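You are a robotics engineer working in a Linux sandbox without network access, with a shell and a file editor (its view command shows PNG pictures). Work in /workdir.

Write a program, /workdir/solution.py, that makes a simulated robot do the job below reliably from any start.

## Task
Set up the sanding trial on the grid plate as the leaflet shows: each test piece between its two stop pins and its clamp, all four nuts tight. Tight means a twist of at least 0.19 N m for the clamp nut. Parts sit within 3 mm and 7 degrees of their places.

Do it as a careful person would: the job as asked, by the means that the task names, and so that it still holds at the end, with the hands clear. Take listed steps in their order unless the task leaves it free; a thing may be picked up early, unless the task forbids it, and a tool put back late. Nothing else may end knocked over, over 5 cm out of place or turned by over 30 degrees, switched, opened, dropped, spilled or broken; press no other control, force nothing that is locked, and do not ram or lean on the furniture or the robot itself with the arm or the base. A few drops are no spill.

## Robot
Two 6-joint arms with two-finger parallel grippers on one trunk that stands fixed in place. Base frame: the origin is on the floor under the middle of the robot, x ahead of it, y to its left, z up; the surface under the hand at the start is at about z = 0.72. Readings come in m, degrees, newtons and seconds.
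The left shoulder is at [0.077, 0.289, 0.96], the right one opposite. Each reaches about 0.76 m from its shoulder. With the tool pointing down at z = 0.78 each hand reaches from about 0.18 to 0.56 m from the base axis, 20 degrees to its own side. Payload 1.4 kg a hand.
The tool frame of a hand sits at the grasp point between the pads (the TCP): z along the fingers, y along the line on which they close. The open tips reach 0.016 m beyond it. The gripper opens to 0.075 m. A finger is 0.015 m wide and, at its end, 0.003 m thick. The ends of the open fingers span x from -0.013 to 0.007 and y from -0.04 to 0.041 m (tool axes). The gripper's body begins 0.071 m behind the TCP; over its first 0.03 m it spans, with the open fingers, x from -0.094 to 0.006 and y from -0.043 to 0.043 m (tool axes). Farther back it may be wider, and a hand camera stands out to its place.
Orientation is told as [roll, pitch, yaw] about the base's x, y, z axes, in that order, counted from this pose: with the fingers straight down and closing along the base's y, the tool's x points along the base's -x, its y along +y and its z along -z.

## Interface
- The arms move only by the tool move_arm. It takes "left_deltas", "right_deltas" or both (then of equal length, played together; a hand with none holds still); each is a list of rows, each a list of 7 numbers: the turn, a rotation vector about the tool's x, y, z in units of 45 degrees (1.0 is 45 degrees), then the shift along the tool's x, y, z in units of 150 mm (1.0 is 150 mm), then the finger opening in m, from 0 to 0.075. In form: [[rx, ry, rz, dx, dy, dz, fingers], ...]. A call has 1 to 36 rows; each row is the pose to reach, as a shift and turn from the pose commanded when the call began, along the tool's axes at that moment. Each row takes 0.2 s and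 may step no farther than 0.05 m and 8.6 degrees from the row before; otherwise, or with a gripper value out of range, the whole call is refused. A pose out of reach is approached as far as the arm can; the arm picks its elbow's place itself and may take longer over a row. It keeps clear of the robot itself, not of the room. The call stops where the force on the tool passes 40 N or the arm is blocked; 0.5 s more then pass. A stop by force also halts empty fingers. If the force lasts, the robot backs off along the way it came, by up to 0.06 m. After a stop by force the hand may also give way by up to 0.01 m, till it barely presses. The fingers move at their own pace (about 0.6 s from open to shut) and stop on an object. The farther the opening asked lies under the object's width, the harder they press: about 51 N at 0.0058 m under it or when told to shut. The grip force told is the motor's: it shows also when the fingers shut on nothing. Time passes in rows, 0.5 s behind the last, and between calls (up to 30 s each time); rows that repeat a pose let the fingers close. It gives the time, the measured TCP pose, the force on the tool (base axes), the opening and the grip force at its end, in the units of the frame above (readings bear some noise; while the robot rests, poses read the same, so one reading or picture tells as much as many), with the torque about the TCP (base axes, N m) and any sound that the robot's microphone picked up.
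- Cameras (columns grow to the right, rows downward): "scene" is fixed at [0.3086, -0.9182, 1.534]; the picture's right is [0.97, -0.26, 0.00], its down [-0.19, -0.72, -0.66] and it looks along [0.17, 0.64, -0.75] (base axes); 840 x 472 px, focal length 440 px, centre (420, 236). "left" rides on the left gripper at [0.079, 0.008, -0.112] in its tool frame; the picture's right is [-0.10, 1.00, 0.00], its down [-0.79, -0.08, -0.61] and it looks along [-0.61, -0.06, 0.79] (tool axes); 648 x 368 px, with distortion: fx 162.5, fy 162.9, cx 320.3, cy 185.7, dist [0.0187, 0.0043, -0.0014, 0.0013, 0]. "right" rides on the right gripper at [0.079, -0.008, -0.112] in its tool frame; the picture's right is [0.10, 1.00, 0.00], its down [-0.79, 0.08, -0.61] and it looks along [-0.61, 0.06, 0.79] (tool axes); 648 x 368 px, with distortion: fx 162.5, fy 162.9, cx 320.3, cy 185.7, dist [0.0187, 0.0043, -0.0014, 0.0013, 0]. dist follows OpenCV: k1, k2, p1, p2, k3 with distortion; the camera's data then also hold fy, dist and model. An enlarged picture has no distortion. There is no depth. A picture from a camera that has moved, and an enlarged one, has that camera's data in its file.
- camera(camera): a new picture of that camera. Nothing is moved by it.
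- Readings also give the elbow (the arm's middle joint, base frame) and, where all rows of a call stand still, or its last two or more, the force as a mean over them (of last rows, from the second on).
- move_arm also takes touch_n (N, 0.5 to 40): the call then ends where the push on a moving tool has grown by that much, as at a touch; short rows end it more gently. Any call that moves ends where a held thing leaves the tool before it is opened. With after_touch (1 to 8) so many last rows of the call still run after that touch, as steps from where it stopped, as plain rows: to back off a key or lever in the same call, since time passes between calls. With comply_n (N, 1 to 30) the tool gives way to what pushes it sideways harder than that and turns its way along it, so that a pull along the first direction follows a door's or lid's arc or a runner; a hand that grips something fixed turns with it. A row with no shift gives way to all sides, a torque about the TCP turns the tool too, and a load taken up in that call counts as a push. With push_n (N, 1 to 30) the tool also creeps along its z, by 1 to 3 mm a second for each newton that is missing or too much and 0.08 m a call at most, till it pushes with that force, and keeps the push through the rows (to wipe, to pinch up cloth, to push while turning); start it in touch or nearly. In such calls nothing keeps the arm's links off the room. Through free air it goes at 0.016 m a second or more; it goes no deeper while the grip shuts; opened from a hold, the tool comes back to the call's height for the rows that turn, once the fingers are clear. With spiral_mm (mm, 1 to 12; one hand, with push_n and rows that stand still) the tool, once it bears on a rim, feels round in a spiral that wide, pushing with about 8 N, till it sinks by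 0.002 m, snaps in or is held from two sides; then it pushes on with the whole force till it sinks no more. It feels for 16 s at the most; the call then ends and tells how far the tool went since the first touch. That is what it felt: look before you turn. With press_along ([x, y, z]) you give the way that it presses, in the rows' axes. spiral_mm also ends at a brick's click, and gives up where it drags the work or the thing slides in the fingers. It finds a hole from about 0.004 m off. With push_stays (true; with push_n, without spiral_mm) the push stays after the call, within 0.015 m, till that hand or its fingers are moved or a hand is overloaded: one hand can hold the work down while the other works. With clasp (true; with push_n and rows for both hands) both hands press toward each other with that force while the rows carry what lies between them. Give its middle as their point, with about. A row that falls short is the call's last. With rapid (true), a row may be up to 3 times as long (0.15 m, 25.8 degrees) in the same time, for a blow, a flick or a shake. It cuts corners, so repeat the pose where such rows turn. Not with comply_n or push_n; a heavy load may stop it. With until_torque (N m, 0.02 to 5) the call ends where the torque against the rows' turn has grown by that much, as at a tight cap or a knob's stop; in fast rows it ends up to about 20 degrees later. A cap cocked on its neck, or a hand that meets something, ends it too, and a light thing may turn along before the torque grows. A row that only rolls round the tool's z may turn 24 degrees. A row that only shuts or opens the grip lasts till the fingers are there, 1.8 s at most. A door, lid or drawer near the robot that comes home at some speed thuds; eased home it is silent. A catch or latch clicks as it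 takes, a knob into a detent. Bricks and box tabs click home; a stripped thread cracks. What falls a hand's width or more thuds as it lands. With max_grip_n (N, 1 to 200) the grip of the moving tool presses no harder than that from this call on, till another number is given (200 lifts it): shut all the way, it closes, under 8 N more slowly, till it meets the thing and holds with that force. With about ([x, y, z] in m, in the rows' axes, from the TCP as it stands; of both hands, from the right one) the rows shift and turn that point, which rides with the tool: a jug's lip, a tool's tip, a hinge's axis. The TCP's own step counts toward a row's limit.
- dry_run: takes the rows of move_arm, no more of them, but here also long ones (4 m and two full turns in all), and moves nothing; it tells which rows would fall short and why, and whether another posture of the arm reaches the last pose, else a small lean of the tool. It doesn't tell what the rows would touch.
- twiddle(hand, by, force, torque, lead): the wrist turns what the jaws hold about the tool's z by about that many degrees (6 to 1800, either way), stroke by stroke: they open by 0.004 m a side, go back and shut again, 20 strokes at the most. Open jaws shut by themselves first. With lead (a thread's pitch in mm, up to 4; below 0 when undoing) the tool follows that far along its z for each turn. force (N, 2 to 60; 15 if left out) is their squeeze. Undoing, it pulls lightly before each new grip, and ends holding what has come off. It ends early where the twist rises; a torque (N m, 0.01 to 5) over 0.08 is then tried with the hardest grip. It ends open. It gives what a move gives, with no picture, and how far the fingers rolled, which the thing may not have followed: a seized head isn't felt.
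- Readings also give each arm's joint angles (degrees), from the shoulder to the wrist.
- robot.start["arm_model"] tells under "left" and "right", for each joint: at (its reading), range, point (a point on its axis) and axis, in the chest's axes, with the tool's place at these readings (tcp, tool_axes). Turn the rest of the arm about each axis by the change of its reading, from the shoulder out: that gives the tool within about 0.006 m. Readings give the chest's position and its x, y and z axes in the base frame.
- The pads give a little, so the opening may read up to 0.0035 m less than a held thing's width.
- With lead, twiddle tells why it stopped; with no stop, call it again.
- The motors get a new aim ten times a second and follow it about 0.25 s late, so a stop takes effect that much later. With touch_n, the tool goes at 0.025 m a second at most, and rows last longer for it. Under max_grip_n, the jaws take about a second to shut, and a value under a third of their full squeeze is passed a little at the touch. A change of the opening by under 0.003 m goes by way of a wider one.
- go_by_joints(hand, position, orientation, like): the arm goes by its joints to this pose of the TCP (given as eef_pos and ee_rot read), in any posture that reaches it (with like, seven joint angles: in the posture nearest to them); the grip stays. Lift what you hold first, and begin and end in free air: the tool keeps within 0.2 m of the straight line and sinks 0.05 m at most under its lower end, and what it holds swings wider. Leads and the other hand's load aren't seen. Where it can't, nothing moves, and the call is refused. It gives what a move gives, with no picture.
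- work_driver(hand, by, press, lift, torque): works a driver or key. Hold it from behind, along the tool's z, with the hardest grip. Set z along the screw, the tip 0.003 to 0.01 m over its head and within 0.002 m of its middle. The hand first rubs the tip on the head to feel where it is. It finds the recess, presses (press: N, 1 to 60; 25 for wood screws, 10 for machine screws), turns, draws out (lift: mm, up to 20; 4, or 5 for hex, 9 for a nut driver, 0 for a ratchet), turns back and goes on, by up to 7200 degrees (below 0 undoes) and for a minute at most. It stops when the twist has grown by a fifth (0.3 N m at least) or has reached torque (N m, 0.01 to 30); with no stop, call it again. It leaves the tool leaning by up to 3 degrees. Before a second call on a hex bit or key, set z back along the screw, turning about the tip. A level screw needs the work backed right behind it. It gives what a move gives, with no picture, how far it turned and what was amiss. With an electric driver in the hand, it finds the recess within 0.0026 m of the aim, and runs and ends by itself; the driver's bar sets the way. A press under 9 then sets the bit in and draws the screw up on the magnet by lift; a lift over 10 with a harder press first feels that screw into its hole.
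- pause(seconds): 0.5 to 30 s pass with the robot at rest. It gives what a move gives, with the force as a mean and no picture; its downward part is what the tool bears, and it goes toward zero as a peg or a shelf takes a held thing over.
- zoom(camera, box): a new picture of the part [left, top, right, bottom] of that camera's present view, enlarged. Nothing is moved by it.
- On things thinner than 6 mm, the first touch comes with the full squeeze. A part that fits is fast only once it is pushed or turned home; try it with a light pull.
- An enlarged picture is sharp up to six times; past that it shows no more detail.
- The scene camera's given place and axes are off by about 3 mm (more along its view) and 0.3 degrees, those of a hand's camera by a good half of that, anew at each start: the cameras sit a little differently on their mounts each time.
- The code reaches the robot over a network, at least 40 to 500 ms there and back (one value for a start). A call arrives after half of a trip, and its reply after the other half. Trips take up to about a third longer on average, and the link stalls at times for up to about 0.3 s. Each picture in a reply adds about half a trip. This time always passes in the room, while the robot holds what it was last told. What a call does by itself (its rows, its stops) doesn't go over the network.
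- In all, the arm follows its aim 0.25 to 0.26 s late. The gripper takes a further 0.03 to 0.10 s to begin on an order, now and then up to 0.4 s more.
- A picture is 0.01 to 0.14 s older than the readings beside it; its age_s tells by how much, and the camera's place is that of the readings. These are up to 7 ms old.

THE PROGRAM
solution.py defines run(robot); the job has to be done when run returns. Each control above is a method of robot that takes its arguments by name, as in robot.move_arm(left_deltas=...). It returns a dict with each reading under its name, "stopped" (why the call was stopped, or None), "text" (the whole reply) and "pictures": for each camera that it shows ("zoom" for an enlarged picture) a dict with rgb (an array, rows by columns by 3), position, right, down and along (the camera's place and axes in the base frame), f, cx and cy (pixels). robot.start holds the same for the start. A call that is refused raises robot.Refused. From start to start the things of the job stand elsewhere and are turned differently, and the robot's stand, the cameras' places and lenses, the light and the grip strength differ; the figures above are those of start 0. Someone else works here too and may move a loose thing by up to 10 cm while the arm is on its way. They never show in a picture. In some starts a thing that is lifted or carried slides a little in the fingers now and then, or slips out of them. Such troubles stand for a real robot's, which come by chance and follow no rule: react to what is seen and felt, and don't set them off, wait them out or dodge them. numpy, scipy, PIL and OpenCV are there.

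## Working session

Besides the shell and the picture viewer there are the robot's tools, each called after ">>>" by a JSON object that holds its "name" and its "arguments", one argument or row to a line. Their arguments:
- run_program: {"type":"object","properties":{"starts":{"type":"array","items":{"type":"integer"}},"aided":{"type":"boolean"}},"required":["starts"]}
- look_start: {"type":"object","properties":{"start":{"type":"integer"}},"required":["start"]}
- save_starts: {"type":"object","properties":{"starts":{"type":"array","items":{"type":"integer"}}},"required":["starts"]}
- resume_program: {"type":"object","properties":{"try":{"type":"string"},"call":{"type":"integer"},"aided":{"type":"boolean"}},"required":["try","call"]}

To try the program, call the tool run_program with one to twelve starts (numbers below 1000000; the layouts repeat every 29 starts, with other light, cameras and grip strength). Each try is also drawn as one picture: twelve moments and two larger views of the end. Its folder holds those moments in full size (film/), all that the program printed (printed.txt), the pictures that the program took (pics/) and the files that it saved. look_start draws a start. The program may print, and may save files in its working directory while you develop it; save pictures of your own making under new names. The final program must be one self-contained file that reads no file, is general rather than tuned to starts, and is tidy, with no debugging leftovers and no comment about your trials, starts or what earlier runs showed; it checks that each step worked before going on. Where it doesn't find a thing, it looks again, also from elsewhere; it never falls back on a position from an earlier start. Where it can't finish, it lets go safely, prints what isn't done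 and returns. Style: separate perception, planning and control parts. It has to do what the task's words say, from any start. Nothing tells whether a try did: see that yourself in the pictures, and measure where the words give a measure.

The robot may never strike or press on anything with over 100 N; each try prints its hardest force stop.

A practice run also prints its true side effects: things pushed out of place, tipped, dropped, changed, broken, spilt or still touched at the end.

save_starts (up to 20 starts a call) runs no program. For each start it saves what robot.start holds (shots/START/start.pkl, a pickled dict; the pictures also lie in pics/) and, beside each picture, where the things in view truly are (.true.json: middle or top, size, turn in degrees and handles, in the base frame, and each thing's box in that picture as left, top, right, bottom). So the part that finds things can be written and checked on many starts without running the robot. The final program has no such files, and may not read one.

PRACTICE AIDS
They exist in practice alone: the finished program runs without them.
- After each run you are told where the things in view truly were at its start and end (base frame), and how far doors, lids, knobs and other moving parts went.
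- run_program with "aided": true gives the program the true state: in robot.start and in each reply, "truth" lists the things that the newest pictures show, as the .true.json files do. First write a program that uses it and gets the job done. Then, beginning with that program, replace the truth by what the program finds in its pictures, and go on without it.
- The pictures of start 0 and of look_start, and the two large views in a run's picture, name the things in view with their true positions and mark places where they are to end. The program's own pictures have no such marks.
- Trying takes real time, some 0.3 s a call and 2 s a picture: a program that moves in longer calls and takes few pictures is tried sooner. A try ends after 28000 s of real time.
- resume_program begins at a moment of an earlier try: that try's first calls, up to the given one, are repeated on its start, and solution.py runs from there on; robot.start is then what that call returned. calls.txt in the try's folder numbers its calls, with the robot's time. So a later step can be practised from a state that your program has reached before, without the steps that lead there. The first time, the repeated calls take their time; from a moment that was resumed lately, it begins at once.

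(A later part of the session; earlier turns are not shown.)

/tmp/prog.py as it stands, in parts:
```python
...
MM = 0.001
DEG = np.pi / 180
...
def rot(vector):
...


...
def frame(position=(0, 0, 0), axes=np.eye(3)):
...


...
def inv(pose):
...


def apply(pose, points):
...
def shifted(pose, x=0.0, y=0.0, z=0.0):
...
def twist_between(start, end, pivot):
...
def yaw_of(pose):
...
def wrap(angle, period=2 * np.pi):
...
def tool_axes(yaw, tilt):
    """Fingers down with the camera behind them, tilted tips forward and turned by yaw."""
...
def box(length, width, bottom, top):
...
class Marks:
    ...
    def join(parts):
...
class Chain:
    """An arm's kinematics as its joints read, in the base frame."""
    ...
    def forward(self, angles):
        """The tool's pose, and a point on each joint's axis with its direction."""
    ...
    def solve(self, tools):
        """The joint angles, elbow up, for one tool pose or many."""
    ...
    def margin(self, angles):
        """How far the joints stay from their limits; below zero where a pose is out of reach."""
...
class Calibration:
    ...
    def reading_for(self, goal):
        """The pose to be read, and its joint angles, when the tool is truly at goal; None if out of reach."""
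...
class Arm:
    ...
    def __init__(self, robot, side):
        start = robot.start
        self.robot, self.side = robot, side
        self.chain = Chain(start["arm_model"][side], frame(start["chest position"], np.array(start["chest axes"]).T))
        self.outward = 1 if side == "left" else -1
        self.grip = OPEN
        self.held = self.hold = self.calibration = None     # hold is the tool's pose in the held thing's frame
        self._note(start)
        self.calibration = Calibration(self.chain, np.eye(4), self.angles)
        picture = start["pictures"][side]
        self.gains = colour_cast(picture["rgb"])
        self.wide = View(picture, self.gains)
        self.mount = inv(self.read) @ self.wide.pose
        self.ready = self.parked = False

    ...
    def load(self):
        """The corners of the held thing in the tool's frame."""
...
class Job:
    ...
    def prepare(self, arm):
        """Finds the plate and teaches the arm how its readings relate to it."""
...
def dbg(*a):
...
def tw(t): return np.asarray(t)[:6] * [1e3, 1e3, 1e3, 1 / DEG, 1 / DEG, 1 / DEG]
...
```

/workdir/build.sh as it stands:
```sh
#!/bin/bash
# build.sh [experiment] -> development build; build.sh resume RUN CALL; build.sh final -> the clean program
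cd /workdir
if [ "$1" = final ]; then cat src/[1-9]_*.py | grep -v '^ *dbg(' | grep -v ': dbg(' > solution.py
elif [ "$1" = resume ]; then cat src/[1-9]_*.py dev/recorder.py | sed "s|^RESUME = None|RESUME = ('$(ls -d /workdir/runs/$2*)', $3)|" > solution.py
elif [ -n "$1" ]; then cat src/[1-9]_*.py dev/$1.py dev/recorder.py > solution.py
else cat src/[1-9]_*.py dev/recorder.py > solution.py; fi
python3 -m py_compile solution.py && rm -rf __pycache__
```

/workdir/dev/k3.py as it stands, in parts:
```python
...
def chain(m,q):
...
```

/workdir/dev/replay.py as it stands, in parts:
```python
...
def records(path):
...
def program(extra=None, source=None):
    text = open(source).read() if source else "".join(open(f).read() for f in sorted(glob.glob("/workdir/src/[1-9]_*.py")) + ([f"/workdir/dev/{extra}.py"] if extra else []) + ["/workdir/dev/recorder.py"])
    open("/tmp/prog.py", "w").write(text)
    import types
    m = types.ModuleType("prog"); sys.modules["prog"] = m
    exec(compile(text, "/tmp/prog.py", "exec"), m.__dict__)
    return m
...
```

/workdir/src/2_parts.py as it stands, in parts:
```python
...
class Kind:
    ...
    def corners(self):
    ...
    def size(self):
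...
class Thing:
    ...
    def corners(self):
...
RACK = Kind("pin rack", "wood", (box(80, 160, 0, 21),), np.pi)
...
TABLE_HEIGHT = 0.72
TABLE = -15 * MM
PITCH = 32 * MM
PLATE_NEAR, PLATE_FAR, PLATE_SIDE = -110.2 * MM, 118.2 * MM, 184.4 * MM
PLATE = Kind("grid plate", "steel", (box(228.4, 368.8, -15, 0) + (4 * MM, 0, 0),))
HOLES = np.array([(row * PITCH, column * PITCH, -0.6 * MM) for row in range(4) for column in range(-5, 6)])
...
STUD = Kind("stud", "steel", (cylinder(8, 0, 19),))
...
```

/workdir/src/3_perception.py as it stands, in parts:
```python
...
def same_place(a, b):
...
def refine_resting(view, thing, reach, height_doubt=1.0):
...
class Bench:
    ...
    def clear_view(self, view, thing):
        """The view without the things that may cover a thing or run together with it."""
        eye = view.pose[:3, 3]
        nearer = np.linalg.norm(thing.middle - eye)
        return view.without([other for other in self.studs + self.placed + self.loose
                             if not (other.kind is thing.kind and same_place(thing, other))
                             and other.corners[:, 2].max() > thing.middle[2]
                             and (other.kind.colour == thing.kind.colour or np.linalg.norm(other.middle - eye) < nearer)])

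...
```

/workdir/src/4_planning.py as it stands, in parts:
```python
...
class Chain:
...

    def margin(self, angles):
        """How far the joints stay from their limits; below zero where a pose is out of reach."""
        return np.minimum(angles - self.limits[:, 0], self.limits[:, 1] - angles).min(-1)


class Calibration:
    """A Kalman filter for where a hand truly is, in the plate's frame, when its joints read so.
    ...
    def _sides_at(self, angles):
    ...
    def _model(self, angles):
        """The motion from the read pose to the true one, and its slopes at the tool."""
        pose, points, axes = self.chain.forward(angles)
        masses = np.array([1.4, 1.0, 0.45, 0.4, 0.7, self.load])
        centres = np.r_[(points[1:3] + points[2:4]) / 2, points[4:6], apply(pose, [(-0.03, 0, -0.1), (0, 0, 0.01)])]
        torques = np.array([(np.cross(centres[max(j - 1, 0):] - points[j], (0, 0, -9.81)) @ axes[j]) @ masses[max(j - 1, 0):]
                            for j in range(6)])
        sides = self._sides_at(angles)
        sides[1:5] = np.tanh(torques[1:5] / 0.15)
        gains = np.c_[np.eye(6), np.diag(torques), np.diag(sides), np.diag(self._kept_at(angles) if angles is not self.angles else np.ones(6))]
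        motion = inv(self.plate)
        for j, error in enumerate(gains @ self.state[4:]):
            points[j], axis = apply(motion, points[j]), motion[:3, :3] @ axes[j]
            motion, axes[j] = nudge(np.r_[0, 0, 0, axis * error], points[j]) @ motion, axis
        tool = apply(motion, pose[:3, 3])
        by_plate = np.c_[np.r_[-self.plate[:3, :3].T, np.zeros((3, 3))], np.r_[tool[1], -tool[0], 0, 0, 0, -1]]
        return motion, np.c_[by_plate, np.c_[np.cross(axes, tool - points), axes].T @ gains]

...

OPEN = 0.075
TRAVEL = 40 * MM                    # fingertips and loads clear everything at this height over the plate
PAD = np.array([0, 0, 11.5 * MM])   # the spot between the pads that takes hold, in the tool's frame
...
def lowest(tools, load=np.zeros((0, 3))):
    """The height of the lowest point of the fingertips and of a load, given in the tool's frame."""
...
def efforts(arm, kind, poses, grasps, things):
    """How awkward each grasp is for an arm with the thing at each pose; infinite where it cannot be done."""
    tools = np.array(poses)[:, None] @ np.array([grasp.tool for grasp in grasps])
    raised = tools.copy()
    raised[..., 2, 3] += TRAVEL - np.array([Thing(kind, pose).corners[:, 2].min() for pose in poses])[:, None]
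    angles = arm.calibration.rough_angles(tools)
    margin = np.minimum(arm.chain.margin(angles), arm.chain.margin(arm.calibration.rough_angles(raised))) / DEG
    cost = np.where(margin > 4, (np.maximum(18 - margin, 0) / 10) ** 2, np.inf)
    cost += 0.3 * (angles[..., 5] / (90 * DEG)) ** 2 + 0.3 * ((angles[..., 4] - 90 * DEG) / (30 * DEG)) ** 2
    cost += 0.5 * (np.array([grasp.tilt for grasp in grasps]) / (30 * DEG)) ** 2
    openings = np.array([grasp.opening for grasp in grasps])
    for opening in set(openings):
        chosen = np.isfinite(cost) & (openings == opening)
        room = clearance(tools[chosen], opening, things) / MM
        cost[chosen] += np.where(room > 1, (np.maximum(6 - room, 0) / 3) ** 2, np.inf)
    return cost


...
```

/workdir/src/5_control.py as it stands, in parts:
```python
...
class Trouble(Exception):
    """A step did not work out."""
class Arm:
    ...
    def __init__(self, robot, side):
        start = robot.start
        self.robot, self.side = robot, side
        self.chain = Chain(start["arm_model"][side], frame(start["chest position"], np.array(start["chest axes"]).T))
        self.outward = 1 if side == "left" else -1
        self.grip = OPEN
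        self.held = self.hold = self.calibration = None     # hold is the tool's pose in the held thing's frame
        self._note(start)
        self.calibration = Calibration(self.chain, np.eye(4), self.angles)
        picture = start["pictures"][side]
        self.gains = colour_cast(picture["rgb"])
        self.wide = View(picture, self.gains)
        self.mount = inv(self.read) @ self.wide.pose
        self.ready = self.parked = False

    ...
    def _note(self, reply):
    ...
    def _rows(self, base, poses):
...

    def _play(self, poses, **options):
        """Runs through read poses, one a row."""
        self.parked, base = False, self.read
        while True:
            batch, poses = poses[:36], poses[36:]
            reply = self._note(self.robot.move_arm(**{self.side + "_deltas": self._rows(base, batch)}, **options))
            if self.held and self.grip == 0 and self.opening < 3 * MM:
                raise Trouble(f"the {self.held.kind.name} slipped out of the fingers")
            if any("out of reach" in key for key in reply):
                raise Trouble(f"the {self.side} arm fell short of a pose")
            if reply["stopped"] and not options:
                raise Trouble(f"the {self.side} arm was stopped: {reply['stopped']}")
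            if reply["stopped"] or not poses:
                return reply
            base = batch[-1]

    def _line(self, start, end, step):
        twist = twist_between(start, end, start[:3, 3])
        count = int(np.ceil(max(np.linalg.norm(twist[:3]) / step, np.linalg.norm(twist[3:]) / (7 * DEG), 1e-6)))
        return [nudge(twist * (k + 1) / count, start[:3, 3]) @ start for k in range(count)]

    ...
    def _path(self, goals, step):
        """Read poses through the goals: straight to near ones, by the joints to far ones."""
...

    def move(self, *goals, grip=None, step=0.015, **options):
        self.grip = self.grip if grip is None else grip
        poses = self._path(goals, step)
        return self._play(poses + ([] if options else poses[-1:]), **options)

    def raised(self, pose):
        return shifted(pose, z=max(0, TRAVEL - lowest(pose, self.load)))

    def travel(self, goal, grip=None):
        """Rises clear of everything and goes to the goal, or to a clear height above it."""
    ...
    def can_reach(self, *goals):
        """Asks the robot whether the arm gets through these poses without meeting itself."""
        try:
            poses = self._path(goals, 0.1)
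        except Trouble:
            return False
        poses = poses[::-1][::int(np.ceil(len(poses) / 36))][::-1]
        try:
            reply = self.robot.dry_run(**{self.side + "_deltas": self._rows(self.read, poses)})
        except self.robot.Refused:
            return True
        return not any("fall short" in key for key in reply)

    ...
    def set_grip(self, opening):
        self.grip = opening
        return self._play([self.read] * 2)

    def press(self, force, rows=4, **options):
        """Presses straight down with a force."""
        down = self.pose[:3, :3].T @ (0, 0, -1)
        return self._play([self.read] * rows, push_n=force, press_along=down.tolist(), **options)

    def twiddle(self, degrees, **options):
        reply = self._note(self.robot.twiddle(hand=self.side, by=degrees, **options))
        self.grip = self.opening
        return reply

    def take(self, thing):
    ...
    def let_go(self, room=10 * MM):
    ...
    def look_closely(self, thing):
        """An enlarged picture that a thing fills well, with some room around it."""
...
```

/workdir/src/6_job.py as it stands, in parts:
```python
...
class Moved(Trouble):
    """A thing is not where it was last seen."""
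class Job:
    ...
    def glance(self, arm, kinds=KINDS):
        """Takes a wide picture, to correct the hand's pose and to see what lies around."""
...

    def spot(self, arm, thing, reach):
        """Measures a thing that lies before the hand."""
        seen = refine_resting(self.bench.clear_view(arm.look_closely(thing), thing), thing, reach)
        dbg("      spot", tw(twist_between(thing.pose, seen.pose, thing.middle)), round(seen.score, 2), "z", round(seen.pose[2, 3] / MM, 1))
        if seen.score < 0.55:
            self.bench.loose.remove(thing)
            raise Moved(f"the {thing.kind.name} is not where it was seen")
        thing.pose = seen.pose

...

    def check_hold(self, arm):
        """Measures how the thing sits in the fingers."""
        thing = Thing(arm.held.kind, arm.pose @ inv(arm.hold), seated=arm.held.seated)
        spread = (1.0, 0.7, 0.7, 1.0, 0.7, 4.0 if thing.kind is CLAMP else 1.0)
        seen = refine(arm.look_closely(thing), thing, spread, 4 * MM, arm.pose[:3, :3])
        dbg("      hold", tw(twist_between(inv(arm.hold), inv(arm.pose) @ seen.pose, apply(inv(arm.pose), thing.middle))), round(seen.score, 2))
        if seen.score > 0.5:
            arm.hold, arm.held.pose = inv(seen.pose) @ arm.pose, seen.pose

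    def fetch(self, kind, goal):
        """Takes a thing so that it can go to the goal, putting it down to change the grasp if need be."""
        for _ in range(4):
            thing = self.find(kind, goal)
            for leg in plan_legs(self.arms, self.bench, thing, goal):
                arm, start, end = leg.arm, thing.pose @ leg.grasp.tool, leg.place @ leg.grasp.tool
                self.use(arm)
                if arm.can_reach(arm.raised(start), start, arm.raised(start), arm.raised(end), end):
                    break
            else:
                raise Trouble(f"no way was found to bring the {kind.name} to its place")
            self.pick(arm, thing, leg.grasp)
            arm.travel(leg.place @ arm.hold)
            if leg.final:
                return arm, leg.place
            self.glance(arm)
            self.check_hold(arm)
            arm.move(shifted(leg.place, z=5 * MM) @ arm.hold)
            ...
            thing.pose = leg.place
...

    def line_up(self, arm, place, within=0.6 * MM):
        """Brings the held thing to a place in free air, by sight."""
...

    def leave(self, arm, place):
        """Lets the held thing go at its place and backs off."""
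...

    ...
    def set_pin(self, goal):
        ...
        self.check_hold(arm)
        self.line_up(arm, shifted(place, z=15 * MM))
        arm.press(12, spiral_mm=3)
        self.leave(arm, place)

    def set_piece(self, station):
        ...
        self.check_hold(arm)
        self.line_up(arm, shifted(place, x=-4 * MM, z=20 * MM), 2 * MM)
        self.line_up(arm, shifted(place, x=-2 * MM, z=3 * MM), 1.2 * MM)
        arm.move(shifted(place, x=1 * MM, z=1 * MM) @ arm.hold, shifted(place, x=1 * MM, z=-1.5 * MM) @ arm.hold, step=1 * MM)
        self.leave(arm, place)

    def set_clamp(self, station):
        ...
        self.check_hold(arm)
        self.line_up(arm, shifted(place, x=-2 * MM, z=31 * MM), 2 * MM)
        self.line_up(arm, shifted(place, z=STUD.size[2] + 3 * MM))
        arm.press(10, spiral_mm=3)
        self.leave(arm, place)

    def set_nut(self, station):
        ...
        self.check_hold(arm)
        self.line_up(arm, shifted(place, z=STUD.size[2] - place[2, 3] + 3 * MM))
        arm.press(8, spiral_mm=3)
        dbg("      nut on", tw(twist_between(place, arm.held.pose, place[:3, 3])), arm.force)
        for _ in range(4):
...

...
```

```bash
cd /workdir && cat > dev/m9.py <<'EOF'
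import sys, json, re; sys.path.insert(0,'/workdir/dev')
from replay import *
m = program(); globals().update({k: v for k, v in m.__dict__.items() if not k.startswith("_")})
np.set_printoptions(precision=0, suppress=True, linewidth=220)
st = next(records("runs/015_start12/calls.pkl"))
ch = Chain(st["arm_model"]["left"], frame(st["chest position"], np.array(st["chest axes"]).T))
print(ch.limits.T / DEG, ch.points * 1e3)
d = json.load(open('runs/015_start12/scan.json'))
line = {}
for bearing, z, tilt, turn, text, poses in d:
    rows = [int(x) for x in re.search(r"short: row ([\d, ]+)", text).group(1).replace(",", " ").split()] if "short" in text else []
    first = 36
    while first - 1 in rows: first -= 1
    why = "B" if "body" in text else "j"
    if first <= 35 and first > 1:
        T = np.array(poses[first - 2]); q = ch.solve(T); _, pts, _ = ch.forward(q)
        line.setdefault((bearing, z, tilt), []).append("r%3d%s q%s" % (410 - 10 * (first - 1), why, np.round(q[1:4] / DEG).astype(int)))
    else: line.setdefault((bearing, z, tilt), []).append("-" * 20)
for k, v in line.items(): print(str(k).ljust(18), " | ".join(s.ljust(21) for s in v))
EOF
python3 dev/m9.py
```

```text
[[-148.  -88.   20.  -88.    2. -118.]
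 [ 173.  118.  160.   88.  178.  118.]] [[  60.  300.  919.]
 [  79.  293.  960.]
 [ 163.  262. 1208.]
 [ 398.  174. 1189.]
 [ 436.  160. 1115.]
 [ 399.  174. 1080.]]
(-75, 0.735, -30)  --------------------  | --------------------  | --------------------  | --------------------  | r360B q[ 52 101  37] 
(-75, 0.735, 0)    --------------------  | --------------------  | --------------------  | --------------------  | -------------------- 
(-75, 0.735, 30)   --------------------  | --------------------  | --------------------  | --------------------  | -------------------- 
(-75, 0.8, -30)    --------------------  | --------------------  | --------------------  | --------------------  | -------------------- 
(-75, 0.8, 0)      --------------------  | --------------------  | --------------------  | --------------------  | -------------------- 
(-75, 0.8, 30)     --------------------  | --------------------  | --------------------  | --------------------  | -------------------- 
(-50, 0.735, -30)  r350B q[ 51 104  36]  | r260B q[ 53 102  52]  | r210j q[ 51 108  51]  | r130B q[ 40 136  32]  | r190B q[ 37 141  19] 
(-50, 0.735, 0)    r340B q[ 38 116  26]  | r270B q[ 32 127  21]  | r260B q[ 32 127  21]  | r320B q[ 39 113  27]  | r300B q[ 32 127  21] 
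(-50, 0.735, 30)   r290B q[ 32 128  25]  | r270B q[ 22 149 -11]  | r310B q[ 25 146 -22]  | r390B q[ 37 119   4]  | r360B q[ 41 109  34] 
(-50, 0.8, -30)    r360B q[ 42 101  47]  | r280j q[46 96 64]     | r220j q[ 41 106  63]  | r190j q[ 33 122  53]  | r220B q[ 24 135  36] 
(-50, 0.8, 0)      r340B q[ 28 114  39]  | r270B q[ 21 124  35]  | r240B q[ 17 129  33]  | r180B q[  4 146  30]  | r230B q[  8 141  30] 
(-50, 0.8, 30)     r250B q[ 14 135  38]  | r260B q[  4 148   9]  | r310B q[  9 143  -3]  | r390B q[ 27 116  16]  | r360B q[ 32 106  46] 
(-25, 0.735, -30)  r200B q[ 38 139  20]  | r170B q[ 43 126  38]  | r120j q[ 41 133  36]  | r110B q[ 39 140  29]  | r170B q[ 36 145  18] 
(-25, 0.735, 0)    r220B q[ 22 147  11]  | r180B q[ 21 150  10]  | r220B q[ 27 137  16]  | r230B q[ 27 138  16]  | r180B q[ 17 156   6] 
(-25, 0.735, 30)   r200B q[ 21 149  17]  | r190B q[ 13 167 -18]  | r270B q[ 21 156 -27]  | r280B q[ 23 147 -10]  | r210B q[ 22 147  17] 
(-25, 0.8, -30)    r230B q[ 25 133  37]  | r170j q[ 30 127  51]  | r150j q[ 31 126  54]  | r140j q[ 26 134  48]  | r170B q[ 19 145  35] 
(-25, 0.8, 0)      r220B q[  6 143  30]  | r180B q[  4 146  30]  | r160B q[  2 148  30]  | r150B q[ -2 152  30]  | r180B q[ -2 152  30] 
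(-25, 0.8, 30)     r180B q[  1 150  37]  | r200B q[-10 160  11]  | r270B q[  1 153  -4]  | r280B q[  8 144   9]  | r200B q[  5 146  37] 
(0, 0.735, -30)    r170B q[ 36 145  18]  | r130B q[ 40 136  32]  | r 80j q[ 38 143  29]  | r130B q[ 40 136  32]  | r170B q[ 36 145  18] 
(0, 0.735, 0)      r170B q[ 16 159   5]  | r180B q[ 21 150  10]  | r210B q[ 26 140  14]  | r190B q[ 22 147  11]  | r170B q[ 16 159   5] 
(0, 0.735, 30)     r170B q[ 18 156  15]  | r210B q[ 16 163 -17]  | r250B q[ 19 160 -30]  | r230B q[ 18 158 -15]  | r170B q[ 18 156  15] 
(0, 0.8, -30)      r170B q[ 19 145  35]  | r140j q[ 26 134  48]  | r120j q[ 27 133  50]  | r140j q[ 26 134  48]  | r170B q[ 19 145  35] 
(0, 0.8, 0)        r170B q[ -4 154  30]  | r150B q[ -2 152  30]  | r160B q[  2 148  30]  | r150B q[ -2 152  30]  | r170B q[ -4 154  30] 
(0, 0.8, 30)       r170B q[ -1 152  38]  | r210B q[ -7 158  11]  | r260B q[ -1 155  -4]  | r220B q[ -5 156  10]  | r170B q[ -1 152  38] 
(30, 0.735, -30)   r170B q[ 36 145  18]  | r110B q[ 39 140  29]  | r130j q[ 42 130  38]  | r180B q[ 44 124  39]  | r210B q[ 38 137  21] 
(30, 0.735, 0)     r190B q[ 18 154   7]  | r220B q[ 26 140  14]  | r230B q[ 28 135  17]  | r190B q[ 22 147  11]  | r220B q[ 22 147  11] 
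(30, 0.735, 30)    r200B q[ 21 149  17]  | r220B q[ 17 161 -16]  | r280B q[ 22 153 -26]  | r200B q[ 14 165 -17]  | r210B q[ 22 147  17] 
(30, 0.8, -30)     r170B q[ 19 145  35]  | r150j q[ 27 132  49]  | r160j q[ 32 123  55]  | r180j q[ 31 124  52]  | r220B q[ 24 135  36] 
(30, 0.8, 0)       r190B q[  0 150  30]  | r150B q[ -2 152  30]  | r160B q[  2 148  30]  | r190B q[  6 144  30]  | r220B q[  6 143  30] 
(30, 0.8, 30)      r210B q[  7 144  37]  | r210B q[ -7 158  11]  | r280B q[  3 150  -4]  | r200B q[-10 160  11]  | r190B q[  3 148  37] 
```

```bash
cd /workdir && cat > dev/m10.py <<'EOF'
import sys, json, re; sys.path.insert(0,'/workdir/dev')
from replay import *
m = program(); globals().update({k: v for k, v in m.__dict__.items() if not k.startswith("_")})
np.set_printoptions(precision=0, suppress=True, linewidth=220)
st = next(records("runs/015_start12/calls.pkl"))
ch = Chain(st["arm_model"]["left"], frame(st["chest position"], np.array(st["chest axes"]).T))
d = json.load(open('runs/015_start12/scan.json'))
T, Y = [], []
for bearing, z, tilt, turn, text, poses in d:
    rows = [int(x) for x in re.search(r"short: row ([\d, ]+)", text).group(1).replace(",", " ").split()] if "short" in text else []
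    for k, p in enumerate(poses[:35]):
        p = np.array(p)
        if ch.margin(ch.solve(p)) > 2 * DEG: T.append(p); Y.append(k + 1 not in rows)
T, Y = np.array(T), np.array(Y); print(len(T), Y.mean())
P = np.array([(0.09, 0, -0.115), (-0.044, 0, -0.15), (0, 0, 0), (-0.044, 0.045, -0.085), (-0.044, -0.045, -0.085)])
pts = P @ T[:, :3, :3].transpose(0, 2, 1) + T[:, None, :3, 3]
def room(x):
    front, side, col, rb, rt, rc = x
    radii = np.array([0, rb, rt, rc, rc])
    trunk = np.hypot(np.maximum(pts[..., 0] - front, 0), np.maximum(np.abs(pts[..., 1]) - side, 0))
    column = np.linalg.norm(pts[..., :2] - ch.shoulder[:2], axis=-1) - col
    return (np.minimum(trunk - 0.03, column) - radii).min(1)
from scipy.optimize import differential_evolution
f = lambda x: (1 / (1 + np.exp(np.clip(room(x) * (2 * Y - 1) / 0.003, -30, 30))) * np.where(Y, 1, 3)).sum()
r = differential_evolution(f, [(0.05, .2), (0.05, .3), (0.03, .15), (-.05, .1), (-.05, .1), (-.05, .1)], seed=0, maxiter=60, popsize=12)
print(r.x * 1e3, r.fun); g = room(r.x)
print("false ok", ((g > 0) & ~Y).sum(), np.sort(g[~Y])[-15:] * 1e3, "false bad", ((g <= 0) & Y).sum(), np.sort(g[Y])[:10] * 1e3)
for k in np.argsort(-g * ~Y)[:10]: print(pts[k, :3] * 1e3, ch.solve(T[k]) / DEG) if 0 else print((pts[k, :3] * 1e3).ravel(), ch.solve(T[k]) / DEG)
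EOF
python3 dev/m10.py
```

```text
3950 0.5858227848101266
[150. 191. 134. -10.  18.  19.] 322.4767770236541
false ok 32 [10. 11. 11. 13. 13. 16. 16. 18. 18. 18. 18. 22. 22. 25. 31.] false bad 210 [-75. -65. -64. -64. -64. -55. -54. -54. -54. -46.]
[252. 387. 945. 185. 503. 908. 242. 405. 800.] [-60.  23. 137.  36.  64.  56.]
[155. 428. 850. 284. 393. 885. 242. 405. 735.] [-23.  24. 142.  13.  90. -38.]
[244. 382. 945. 177. 498. 908. 233. 400. 800.] [-61.  22. 139.  36.  65.  55.]
[244. 382. 880. 177. 498. 843. 233. 400. 735.] [-61.  38. 139.  20.  65.  55.]
[202. 365. 880. 237. 494. 843. 207. 385. 735.] [-49.  43. 126.  38.  77.  23.]
[202. 365. 945. 237. 494. 908. 207. 385. 800.] [-49.  30. 127.  51.  77.  23.]
[287. 327. 915. 220. 443. 950. 242. 405. 800.] [-42.   5. 146.  30.  90.  78.]
[287. 327. 850. 220. 443. 885. 242. 405. 735.] [-42.  21. 149.  10.  90.  78.]
[146. 423. 850. 276. 388. 885. 233. 400. 735.] [-22.  23. 145.  12.  90. -37.]
[344. 172. 790. 268. 109. 887. 240.  85. 735.] [  41.   31.  131.   24.   60. -101.]
```

```bash
cd /workdir && python3 dev/show.py 011 166 214 258 94 202 358
```

```text
(no output)
```

View /workdir/pics/show.png

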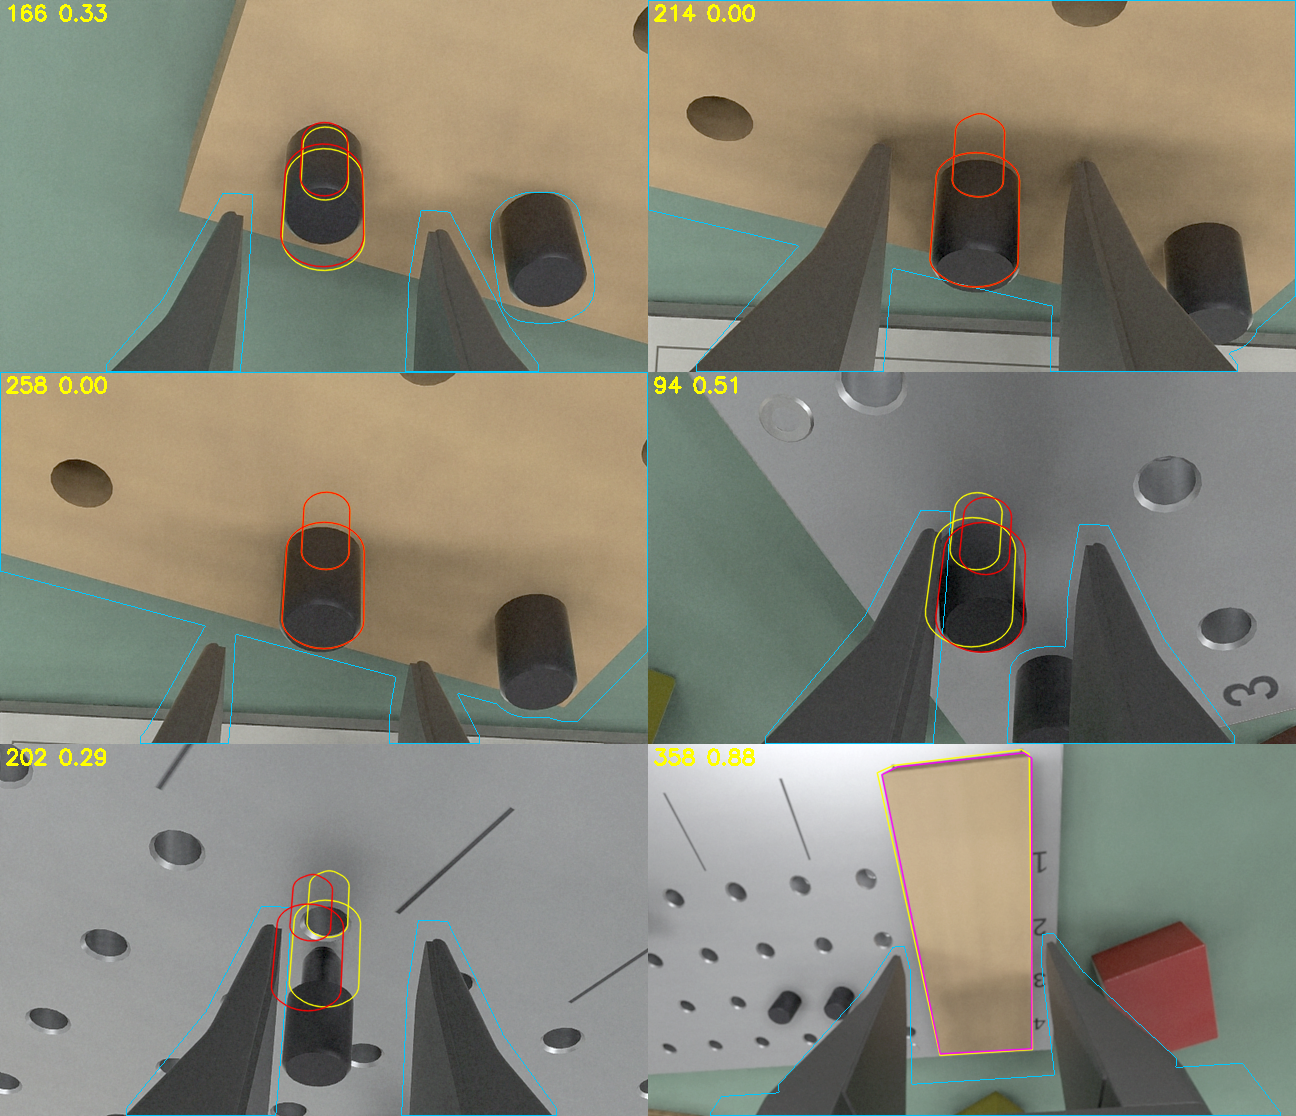

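```bash
cd /workdir && python3 - <<'EOF'
import re
p='src/2_parts.py'; s=open(p).read()
s=s.replace("TABLE = -15 * MM","TABLE = -16 * MM").replace("box(228.4, 368.8, -15, 0)","box(228.4, 368.8, -16, 0)")
open(p,'w').write(s)

p='src/3_perception.py'; s=open(p).read()
s=s.replace("""                             if not (other.kind is thing.kind and same_place(thing, other))
""","""                             if other.kind is not RACK and not (other.kind is thing.kind and same_place(thing, other))
""")
open(p,'w').write(s)

p='src/4_planning.py'; s=open(p).read()
s=s.replace('''    def margin(self, angles):''','''    def torques(self, angles, load):
        """What each joint bears of the arm's weight and of a load in the hand."""
        pose, points, axes = self.forward(angles)
        masses = np.array([1.4, 1.0, 0.45, 0.4, 0.7, load])
        centres = np.r_[(points[1:3] + points[2:4]) / 2, points[4:6], apply(pose, [(-0.03, 0, -0.1), (0, 0, 0.01)])]
        moments = np.cross(centres - points[:, None], (0, 0, -9.81)) * np.triu(np.tile(masses, (6, 1)), -1)[..., None]
        return (moments.sum(1) * axes).sum(1)

    def room(self, tools):
        """Roughly how far the hand and its camera stay from the trunk and the shoulder."""
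        spots = (tools @ np.array([(0.09, 0, -0.115, 1), (0, 0, 0, 1)]).T).swapaxes(-1, -2)[..., :2]
        trunk = np.linalg.norm(np.maximum(np.abs(spots) - (0.15, 0.19), 0), axis=-1) - 0.03
        return (np.minimum(trunk, np.linalg.norm(spots - self.shoulder[:2], axis=-1) - 0.134) - (0, 0.018)).min(-1)

    def margin(self, angles):''')
a=s.index("        masses = np.array([1.4, 1.0, 0.45, 0.4, 0.7, self.load])"); b=s.index("        sides = self._sides_at(angles)\n        sides[1:5]")
s=s[:a]+"        torques = self.chain.torques(angles, self.load)\n"+s[b:]
s=s.replace('''OPEN = 0.075
''','''class Drive:
    """Keeps track of the pose that an arm's motors aim at, which leads the arm by the joints' friction."""
    FRICTION = np.array([0.17, 0.05, 0.12, 0.23, 0.28, 0.27]) * DEG
    FRICTION_PER_TORQUE = 0.04 * DEG
    SMALLEST_TURN = np.array([0.08, 0.1, 0.25, 0.25, 0.2, 0.2]) * DEG

    def __init__(self, chain, read):
        self.chain, self.aim, self.sides = chain, read, np.zeros(6)

    def lead(self, angles, load):
        return self.sides * (self.FRICTION + self.FRICTION_PER_TORQUE * np.abs(self.chain.torques(angles, load)))

    def aims(self, angles, poses, load):
        """The aims that take the arm from these joint angles through the read poses."""
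        aims = []
        for pose in poses:
            before, angles = angles, self.chain.solve(pose)
            self.sides = np.clip(self.sides + (angles - before) / self.SMALLEST_TURN, -1, 1)
            aims.append(self.chain.forward(angles + self.lead(angles, load))[0])
        return aims

    def revise(self, angles, load, trust):
        """Corrects the aim, by a share, from where the arm has come to rest in free air."""
        known = self.chain.solve(self.aim)
        self.aim = self.chain.forward(known + trust * (angles + self.lead(angles, load) - known))[0]


OPEN = 0.075
''')
s=s.replace('''    cost += 0.5 * (np.array([grasp.tilt''','''    cost += np.minimum((np.maximum(25 * MM - arm.chain.room(arm.calibration.plate @ tools), 0) / (15 * MM)) ** 2, 6)
    cost += 0.5 * (np.array([grasp.tilt''')
open(p,'w').write(s)

p='src/5_control.py'; s=open(p).read()
s=s.replace('''        self.calibration = Calibration(self.chain, np.eye(4), self.angles)
''','''        self.calibration = Calibration(self.chain, np.eye(4), self.angles)
        self.drive = Drive(self.chain, self.read)
''')
a=s.index("    def _play(self, poses"); b=s.index("    def _line(self")
s=s[:a]+'''    def _send(self, aims, **options):
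        """Sends the motors through these aims, in rows that are short enough."""
        starts = [self.drive.aim] + aims[:-1]
        aims = [row for start, end in zip(starts, aims) for row in self._line(start, end, 0.048, 8.3 * DEG)]
        self.parked = False
        while aims:
            batch, aims = aims[:36], aims[36:]
            rows = self._rows(self.drive.aim, batch)
            reply = self._note(self.robot.move_arm(**{self.side + "_deltas": rows}, **options))
            self.drive.aim = batch[-1]
            short = any("out of reach" in key for key in reply)
            if short or reply["stopped"]:
                self.drive.revise(self.angles, self.calibration.load, 1.0)
                raise Trouble(f"the {self.side} arm " + ("fell short" if short else f"was stopped: {reply['stopped']}"))
            if self.held and self.grip == 0 and self.opening < 3 * MM:
                raise Trouble(f"the {self.held.kind.name} slipped out of the fingers")
        return reply

'''+s[b:]
s=s.replace('''    def _line(self, start, end, step):''','''    def _line(self, start, end, step, turn=6 * DEG):''').replace("np.linalg.norm(twist[3:]) / (7 * DEG)","np.linalg.norm(twist[3:]) / turn")
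a=s.index("    def move(self"); b=s.index("    def raised(")
s=s[:a]+'''    def move(self, *goals, grip=None, step=0.015, touching=False):
        """Goes through the goals. With touching, something may hold the hand back on the way."""
        self.grip = self.grip if grip is None else grip
        start, poses = self.read, self._path(goals, step)
        self._send(self.drive.aims(self.angles, poses + poses[-1:], self.calibration.load))
        if not touching:
            way, miss = (np.linalg.norm((pose - poses[-1])[:3, 3]) for pose in (start, self.read))
            self.drive.revise(self.angles, self.calibration.load, min(1.0, 0.4 + way / 0.2 + (miss / (5 * MM)) ** 2))
        dbg("         move miss", tw(twist_between(poses[-1], self.read, poses[-1][:3, 3])), "way", round(np.linalg.norm((start - poses[-1])[:3, 3]) / MM), self.force)

'''+s[b:]
s=s.replace("self._rows(self.read, poses)})\n        except","self._rows(self.drive.aim, poses)})\n        except")
s=s.replace("return self._play([self.read] * 2)","return self._send([self.drive.aim] * 2)")
a=s.index("    def press(self"); b=s.index("    def twiddle(")
s=s[:a]+s[b:]
s=s.replace('''        self.grip = self.opening
        return reply''','''        self.grip = self.opening
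        self.drive.revise(self.angles, self.calibration.load, 1.0)
        return reply''')
open(p,'w').write(s)

p='src/6_job.py'; s=open(p).read()
a=s.index("    def spot(self"); b=s.index("    def check_hold(")
s=s[:a]+'''    def spot(self, arm, thing):
        """Measures a thing that lies before the hand."""
        view = self.bench.clear_view(arm.look_closely(thing), thing)
        seen = max((refine_resting(view, thing, reach * MM) for reach in (3, 7)), key=lambda t: t.score)
        dbg("      spot", tw(twist_between(thing.pose, seen.pose, thing.middle)), round(seen.score, 2), "z", round(seen.pose[2, 3] / MM, 1))
        if seen.score < 0.55:
            self.bench.loose.remove(thing)
            raise Moved(f"the {thing.kind.name} is not where it was seen")
        thing.pose = seen.pose

    def pick(self, arm, thing, grasp):
        planned = thing.pose
        arm.travel(planned @ grasp.tool, grip=grasp.opening)
        self.glance(arm)
        if thing not in self.bench.loose or not same_place(thing, Thing(thing.kind, planned)):
            raise Moved(f"the {thing.kind.name} is not where it was seen")
        turn = wrap(yaw_of(thing.pose) - yaw_of(planned), thing.kind.symmetry) if thing.kind.symmetry else 0
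        thing.pose = frame(thing.pose[:3, 3], rot((0, 0, turn)) @ planned[:3, :3])
        self.spot(arm, thing)
        goal = thing.pose @ grasp.tool
        arm.move(shifted(goal, z=thing.corners[:, 2].max() + 5 * MM - lowest(goal)))
        self.spot(arm, thing)
        for _ in range(4):
            arm.move(thing.pose @ grasp.tool, step=6 * MM)
            miss = twist_between(arm.pose, thing.pose @ grasp.tool, arm.pose[:3, 3])
            dbg("      grasp miss", tw(miss), arm.force)
            if np.linalg.norm(miss[:3]) < 1.5 * MM:
                break
        self.spot(arm, thing)
        before = inv(thing.pose) @ arm.pose
        arm.set_grip(0)
        dbg("      closed", arm.opening, arm.force)
        if abs(arm.opening - grasp.width) > 6 * MM:
            arm.let_go()
            raise Moved(f"the fingers missed the {thing.kind.name}")
        self.bench.loose.remove(thing)
        arm.take(thing)
        arm.hold = before @ frame((0, apply(inv(before), thing.kind.middle)[1], 0))
        self.check_hold(arm)
        thing.seated = False
        arm.move(shifted(arm.pose, z=15 * MM), arm.raised(arm.pose), step=5 * MM)
        dbg("      lifted", arm.opening, arm.force)

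'''+s[b:]
s=s.replace("if arm.can_reach(arm.raised(start), start, arm.raised(start), arm.raised(end), end):","""low = shifted(start, x=-8 * MM, z=-8 * MM)
                if arm.can_reach(arm.raised(start), low, arm.raised(start), arm.raised(end), end):""")
a=s.index("    def line_up(self"); b=s.index("    def leave(")
s=s[:a]+'''    def line_up(self, arm, place, within):
        """Lowers the held thing to a place in free air, by sight, so that the joints keep moving one way."""
        for height in (8, 3, 0, -0.7, 7, 3, 0, -0.7, 7, 3, 0):
            arm.move(shifted(place, z=height * MM) @ arm.hold, step=6 * MM)
            self.glance(arm, ())
            miss = twist_between(arm.held.pose, place, place[:3, 3])
            dbg("      line up", height, tw(miss), arm.force)
            if height < 4 and np.linalg.norm(miss[:2]) < within and np.linalg.norm(miss[3:]) < 1 * DEG:
                return

    def sink(self, arm, place, height):
        """Lowers the held thing straight down to a height over its place; tells how high it has stayed."""
        arm.move(shifted(arm.pose, z=place[2, 3] + height - arm.held.pose[2, 3]), step=2 * MM, touching=True)
        dbg("      sink", round(height / MM), tw(twist_between(place, arm.held.pose, place[:3, 3])), arm.force)
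        return arm.held.pose[2, 3] - place[2, 3]

    def fit_in(self, arm, place, mouth):
        """Fits the held thing into its hole or over its stud, which it meets at the height of mouth."""
        for attempt in range(8):
            aside = 0.4 * attempt * MM * np.array([np.cos(2.4 * attempt), np.sin(2.4 * attempt)])
            self.line_up(arm, shifted(place, *aside, mouth + 3 * MM), 0.7 * MM)
            if self.sink(arm, place, mouth - 7 * MM) < mouth - 3.5 * MM:
                if any(self.sink(arm, place, -depth * MM) < 1.5 * MM for depth in (2, 6, 10)):
                    return
            arm.move(shifted(arm.pose, z=place[2, 3] + mouth + 12 * MM - arm.held.pose[2, 3]), step=5 * MM)
            self.check_hold(arm)
        raise Trouble(f"the {arm.held.kind.name} does not go into its place")

'''+s[b:]
s=s.replace('''        self.line_up(arm, shifted(place, z=15 * MM))
        arm.press(12, spiral_mm=3)
''','''        self.fit_in(arm, place, 12 * MM)
''')
s=s.replace('''        self.line_up(arm, shifted(place, x=-4 * MM, z=20 * MM), 2 * MM)
        self.line_up(arm, shifted(place, x=-2 * MM, z=3 * MM), 1.2 * MM)
        arm.move(shifted(place, x=1 * MM, z=1 * MM) @ arm.hold, shifted(place, x=1 * MM, z=-1.5 * MM) @ arm.hold, step=1 * MM)
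''','''        arm.move(shifted(place, x=-5 * MM, z=24 * MM) @ arm.hold)
        self.line_up(arm, shifted(place, x=-2.5 * MM, z=3 * MM), 1.2 * MM)
        arm.move(shifted(place, x=1 * MM, z=1 * MM) @ arm.hold, step=1 * MM, touching=True)
        self.sink(arm, place, -2 * MM)
''')
s=s.replace('''        self.line_up(arm, shifted(place, x=-2 * MM, z=31 * MM), 2 * MM)
        self.line_up(arm, shifted(place, z=STUD.size[2] + 3 * MM))
        arm.press(10, spiral_mm=3)
''','''        self.fit_in(arm, place, STUD.size[2])
''')
s=s.replace('''        self.line_up(arm, shifted(place, z=STUD.size[2] - place[2, 3] + 3 * MM))
        arm.press(8, spiral_mm=3)
''','''        mouth = STUD.size[2] - place[2, 3]
        self.line_up(arm, shifted(place, z=mouth + 3 * MM), 0.6 * MM)
        self.sink(arm, place, mouth - 7 * MM)
''')
open(p,'w').write(s)
EOF
python3 - <<'EOF'
import sys; sys.path.insert(0,'/workdir/dev')
from replay import *
m = program()
st = next(records("/workdir/runs/015_start12/calls.pkl"))
ch = m.Chain(st["arm_model"]["left"], m.frame(st["chest position"], np.array(st["chest axes"]).T))
q = ch.at + .2; print(ch.torques(q, .3))
pose, points, axes = ch.forward(q)
masses = np.array([1.4, 1.0, 0.45, 0.4, 0.7, .3])
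centres = np.r_[(points[1:3] + points[2:4]) / 2, points[4:6], m.apply(pose, [(-0.03, 0, -0.1), (0, 0, 0.01)])]
print(np.array([(np.cross(centres[max(j - 1, 0):] - points[j], (0, 0, -9.81)) @ axes[j]) @ masses[max(j - 1, 0):] for j in range(6)]))
print(ch.room(np.array([pose, pose])))
EOF
ls start0/pics shots | head -40
```

```text
[ 0.          8.54957999  3.77693903 -1.39014634 -0.09246133  0.09903633]
[ 0.          8.54957999  3.77693903 -1.39014634 -0.09246133  0.09903633]
[0.02677936 0.02677936]
shots:
0
1
10
11
12
13
14
2
3
4
5
6
7
8
9

start0/pics:
000_left.json
000_left.png
000_right.json
000_right.png
000_scene.json
000_scene.png
```

```bash
cd /workdir && cat > dev/exp7.py <<'EOF'
def run(robot):
    J = Job(robot); R = J.right
    J.prepare(R)
    for stud in J.bench.studs[1:3]:
        for yaw, tilt in ((0, 0), (75, 35), (-60, 35), (100, 45), (10, 30)):
            goal = frame(stud.pose[:3, 3] + (0, 0, 0.045), tool_axes(yaw * DEG, tilt * DEG))
            if R.calibration.reading_for(goal) and R.can_reach(goal):
                R.travel(goal); R.move(goal); J.glance(R, ()); v = R.look_closely(stud); dbg("STUD", yaw, tilt)
EOF
./build.sh exp7; sed -n 1,80p dev/m2.py
```

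```text
import sys; sys.path.insert(0,'/workdir/dev')
from replay import *
from scipy.optimize import least_squares
m = program("exp1"); globals().update({k: v for k, v in m.__dict__.items() if not k.startswith("_")})
keep = pickle.load(open("/tmp/keep.pkl", "rb"))
def joint(views, poses, shape, p0, psd, sd_pose=(4, 4, 1.0, .4, .4, 8), reaches=(12, 8, 5, 3, 3), shared=None):
    """shape(p) -> list of (solids, colour)"""
    p = np.array(p0, float); n = len(p); X = np.zeros((len(views), 6)); sd = np.array(sd_pose) * [MM, MM, MM, DEG, DEG, DEG]
    for reach in reaches:
        data = []
        for v, T, x in zip(views, poses, X):
            M = nudge(x, T[:3, 3]) @ T; row = []
            for g, (solids, colour) in enumerate(shape(p)):
                mk = outline_marks(v, [apply(M, s) for s in solids], colour, reach)
                row.append(mk)
            data.append(row)
        def res(z):
            out = [(z[:n] - p0) / psd, (z[n:-1].reshape(-1, 6) / sd).ravel(), np.full(400, z[-1] / 0.3)]
            for v, T, x, row in zip(views, poses, z[n:-1].reshape(-1, 6), data):
                M = nudge(x, T[:3, 3]) @ T
                for (solids, colour), mk in zip(shape(z[:n]), row):
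                    if not len(mk.pixels): continue
                    d = []
                    for s in solids:
                        h = cv2.convexHull(v.pixels(apply(M, s)).astype(np.float32), returnPoints=False).ravel(); P = v.pixels(apply(M, s))[h]
                        e = np.roll(P, -1, 0) - P; N = e[:, ::-1] * (1, -1) / (np.linalg.norm(e, axis=1)[:, None] + 1e-12)
                        d.append(((mk.pixels[:, None] - P) * N).sum(-1).max(1))
                    out.append((np.min(d, 0) - z[-1]) / 0.7)
            return np.concatenate(out)
        r = least_squares(res, np.r_[p, X.ravel(), 0], loss="soft_l1", x_scale=np.r_[np.ones(n), np.full(X.size, 1e-3), 1], max_nfev=25)
        p, X = r.x[:n], r.x[n:-1].reshape(-1, 6)
    print(np.round(p, 2), "bias", round(r.x[-1], 2), "rms", np.sqrt(np.median(r.fun ** 2)) * .7)
    for x in X: print("   ", np.round(tw(x), 2))
    return p, [nudge(x, T[:3, 3]) @ T for x, T in zip(X, poses)]
def ortho(v, T, z, half=(35, 30), res=0.1, cx=0):
    x, y = np.meshgrid(np.arange(-half[0], half[0], res) + cx, np.arange(half[1], -half[1], -res))
    px = v.pixels(apply(T, np.stack([x, y, np.full_like(x, z)], -1) * MM)).astype(np.float32)
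    return cv2.remap((255 * (rgb_of(v) / 255.) ** .7).astype(np.uint8), px, None, cv2.INTER_CUBIC)
if __name__ == "__main__":
    sel = [k for k in keep if k[0] == "clamp"]
    def clamp(p): 
        w0, x1, w1, x2, h = p
        return [([prism([(-13, -w0), (x1, -w1), (x2, -w1), (x2, w1), (x1, w1), (-13, w0)], 0, h)], "blue")]
    p, Ts = joint([k[2] for k in sel], [k[4] for k in sel], clamp, [11, 26, 18, 35, 10], np.array([3, 5, 2, 3, .01]))
    ims = []
    for k, T in zip(sel, Ts):
        im = ortho(k[2], T, 10, (30, 22), .1, 11)
        for x in range(-15, 41, 5): cv2.line(im, (int((x + 19) * 10), 0), (int((x + 19) * 10), 440 if x == 0 else 10), (255, 255, 0), 1)
        cv2.line(im, (0, 220), (600, 220), (255, 255, 0), 1)
        ims.append(im)
    sheet([ims[i] for i in (0, 2, 4, 5)], 2, "m2_clamp")
    sel = [k for k in keep if k[0] == "nut"]
    def nut(p): 
        d, z0, z1, dc = p
        return [([cylinder(d, z0, z1), cylinder(dc, 0, z0)], "black")]
    p, Ts = joint([k[2] for k in sel], [k[4] for k in sel], nut, [25, 4, 15, 16], np.array([3, 3, 3, 3]), reaches=(14, 10, 6, 4, 3, 3))
    ims = []
    for k, T in zip(sel, Ts):
        im = draw(k[2], [apply(T, s) for s in nut(p)[0][0]], k=3, gamma=.55); c = (k[2].pixels(apply(T, (0, 0, .008))) * 3).astype(int)
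        ims.append(im[max(c[1] - 200, 0):c[1] + 200, c[0] - 200:c[0] + 200])
    ims.append(ortho(sel[0][2], Ts[0], p[2], (20, 20)))
    sheet(ims, 3, "m2_nut")
    sel = [k for k in keep if k[0] == "pin rack"]
    def rack(p):
        a, b, h, d, top, pitch = p
        return [([box(a, b, 0, h)] + [cylinder(d, h, top) + (x * pitch * MM, y * pitch * MM, 0) for x in (-.5, .5) for y in (-1.5, -.5, .5, 1.5)], "wood")][:0] + [([box(a, b, 0, h)], "wood")] + [([cylinder(d, h, top) + (x * pitch * MM, y * pitch * MM, 0)], "black") for x in (-.5, .5) for y in (-1.5, -.5, .5, 1.5)]
    p, Ts = joint([k[2] for k in sel], [k[4] for k in sel], rack, [80, 160, 19, 13, 37, 40], np.array([5, 5, 3, 2, 2, .01]), sd_pose=(4, 4, 2, .4, .4, 8), reaches=(14, 10, 6, 4, 3, 3))
    sheet([draw(k[2], [apply(T, s) for g in rack(p) for s in g[0]], k=1, gamma=.7) for k, T in zip(sel, Ts)], 2, "m2_rack")
```

>>> {"name": "run_program", "arguments": {
  "starts": [12]
}}

```text
start 12: the program ran to its end; ended at 75 s after 57 calls; force stops 0; side effects: none; picture: runs/016_start12/film.png
truly, at the start (base frame, m): beech test piece middle [0.269, 0.15, 0.734], turned -106.0 degrees; stop pin middle [0.571, -0.215, 0.743], turned -108.0 degrees; stop pin middle [0.559, -0.253, 0.743], turned -108.0 degrees; side clamp middle [0.221, -0.32, 0.725], turned -104.0 degrees; primed test piece middle [0.253, 0.237, 0.734], turned -84.0 degrees; stop pin middle [0.546, -0.291, 0.743], turned -108.0 degrees; stop pin middle [0.534, -0.329, 0.743], turned -108.0 degrees; side clamp middle [0.266, -0.452, 0.725], turned -86.0 degrees; brass test piece middle [0.57, 0.036, 0.734], turned -52.0 degrees; stop pin middle [0.609, -0.227, 0.743], turned -108.0 degrees; stop pin middle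 [0.597, -0.265, 0.743], turned -108.0 degrees; side clamp middle [0.304, -0.324, 0.725], turned -84.0 degrees; lacquered test piece middle [0.449, 0.142, 0.734], turned -69.0 degrees; stop pin middle [0.584, -0.303, 0.743], turned -108.0 degrees; stop pin middle [0.572, -0.341, 0.743], turned -108.0 degrees; side clamp middle [0.452, -0.347, 0.725], turned -2.0 degrees
truly, at the end (base frame, m): beech test piece middle [0.269, 0.15, 0.734], turned -106.0 degrees; stop pin middle [0.571, -0.215, 0.743], turned -108.0 degrees; stop pin middle [0.559, -0.253, 0.743], turned -108.0 degrees; side clamp middle [0.221, -0.32, 0.725], turned -104.0 degrees; primed test piece middle [0.253, 0.237, 0.734], turned -84.0 degrees; stop pin middle [0.546, -0.291, 0.743], turned -108.0 degrees; stop pin middle [0.534, -0.329, 0.743], turned -108.0 degrees; brass test piece middle [0.57, 0.036, 0.734], turned -52.0 degrees; stop pin middle [0.609, -0.227, 0.743], turned -108.0 degrees; stop pin middle [0.597, -0.265, 0.743], turned -108.0 degrees; side clamp middle [0.304, -0.324, 0.725], turned -84.0 degrees; lacquered test piece middle [0.449, 0.142, 0.734], turned -69.0 degrees; stop pin middle [0.584, -0.303, 0.743], turned -108.0 degrees; stop pin middle [0.572, -0.341, 0.743], turned -108.0 degrees; side clamp middle [0.452, -0.347, 0.725], turned -2.0 degrees; clamp nut middle [0.202, -0.512, 0.728], turned -59.0 degrees
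```

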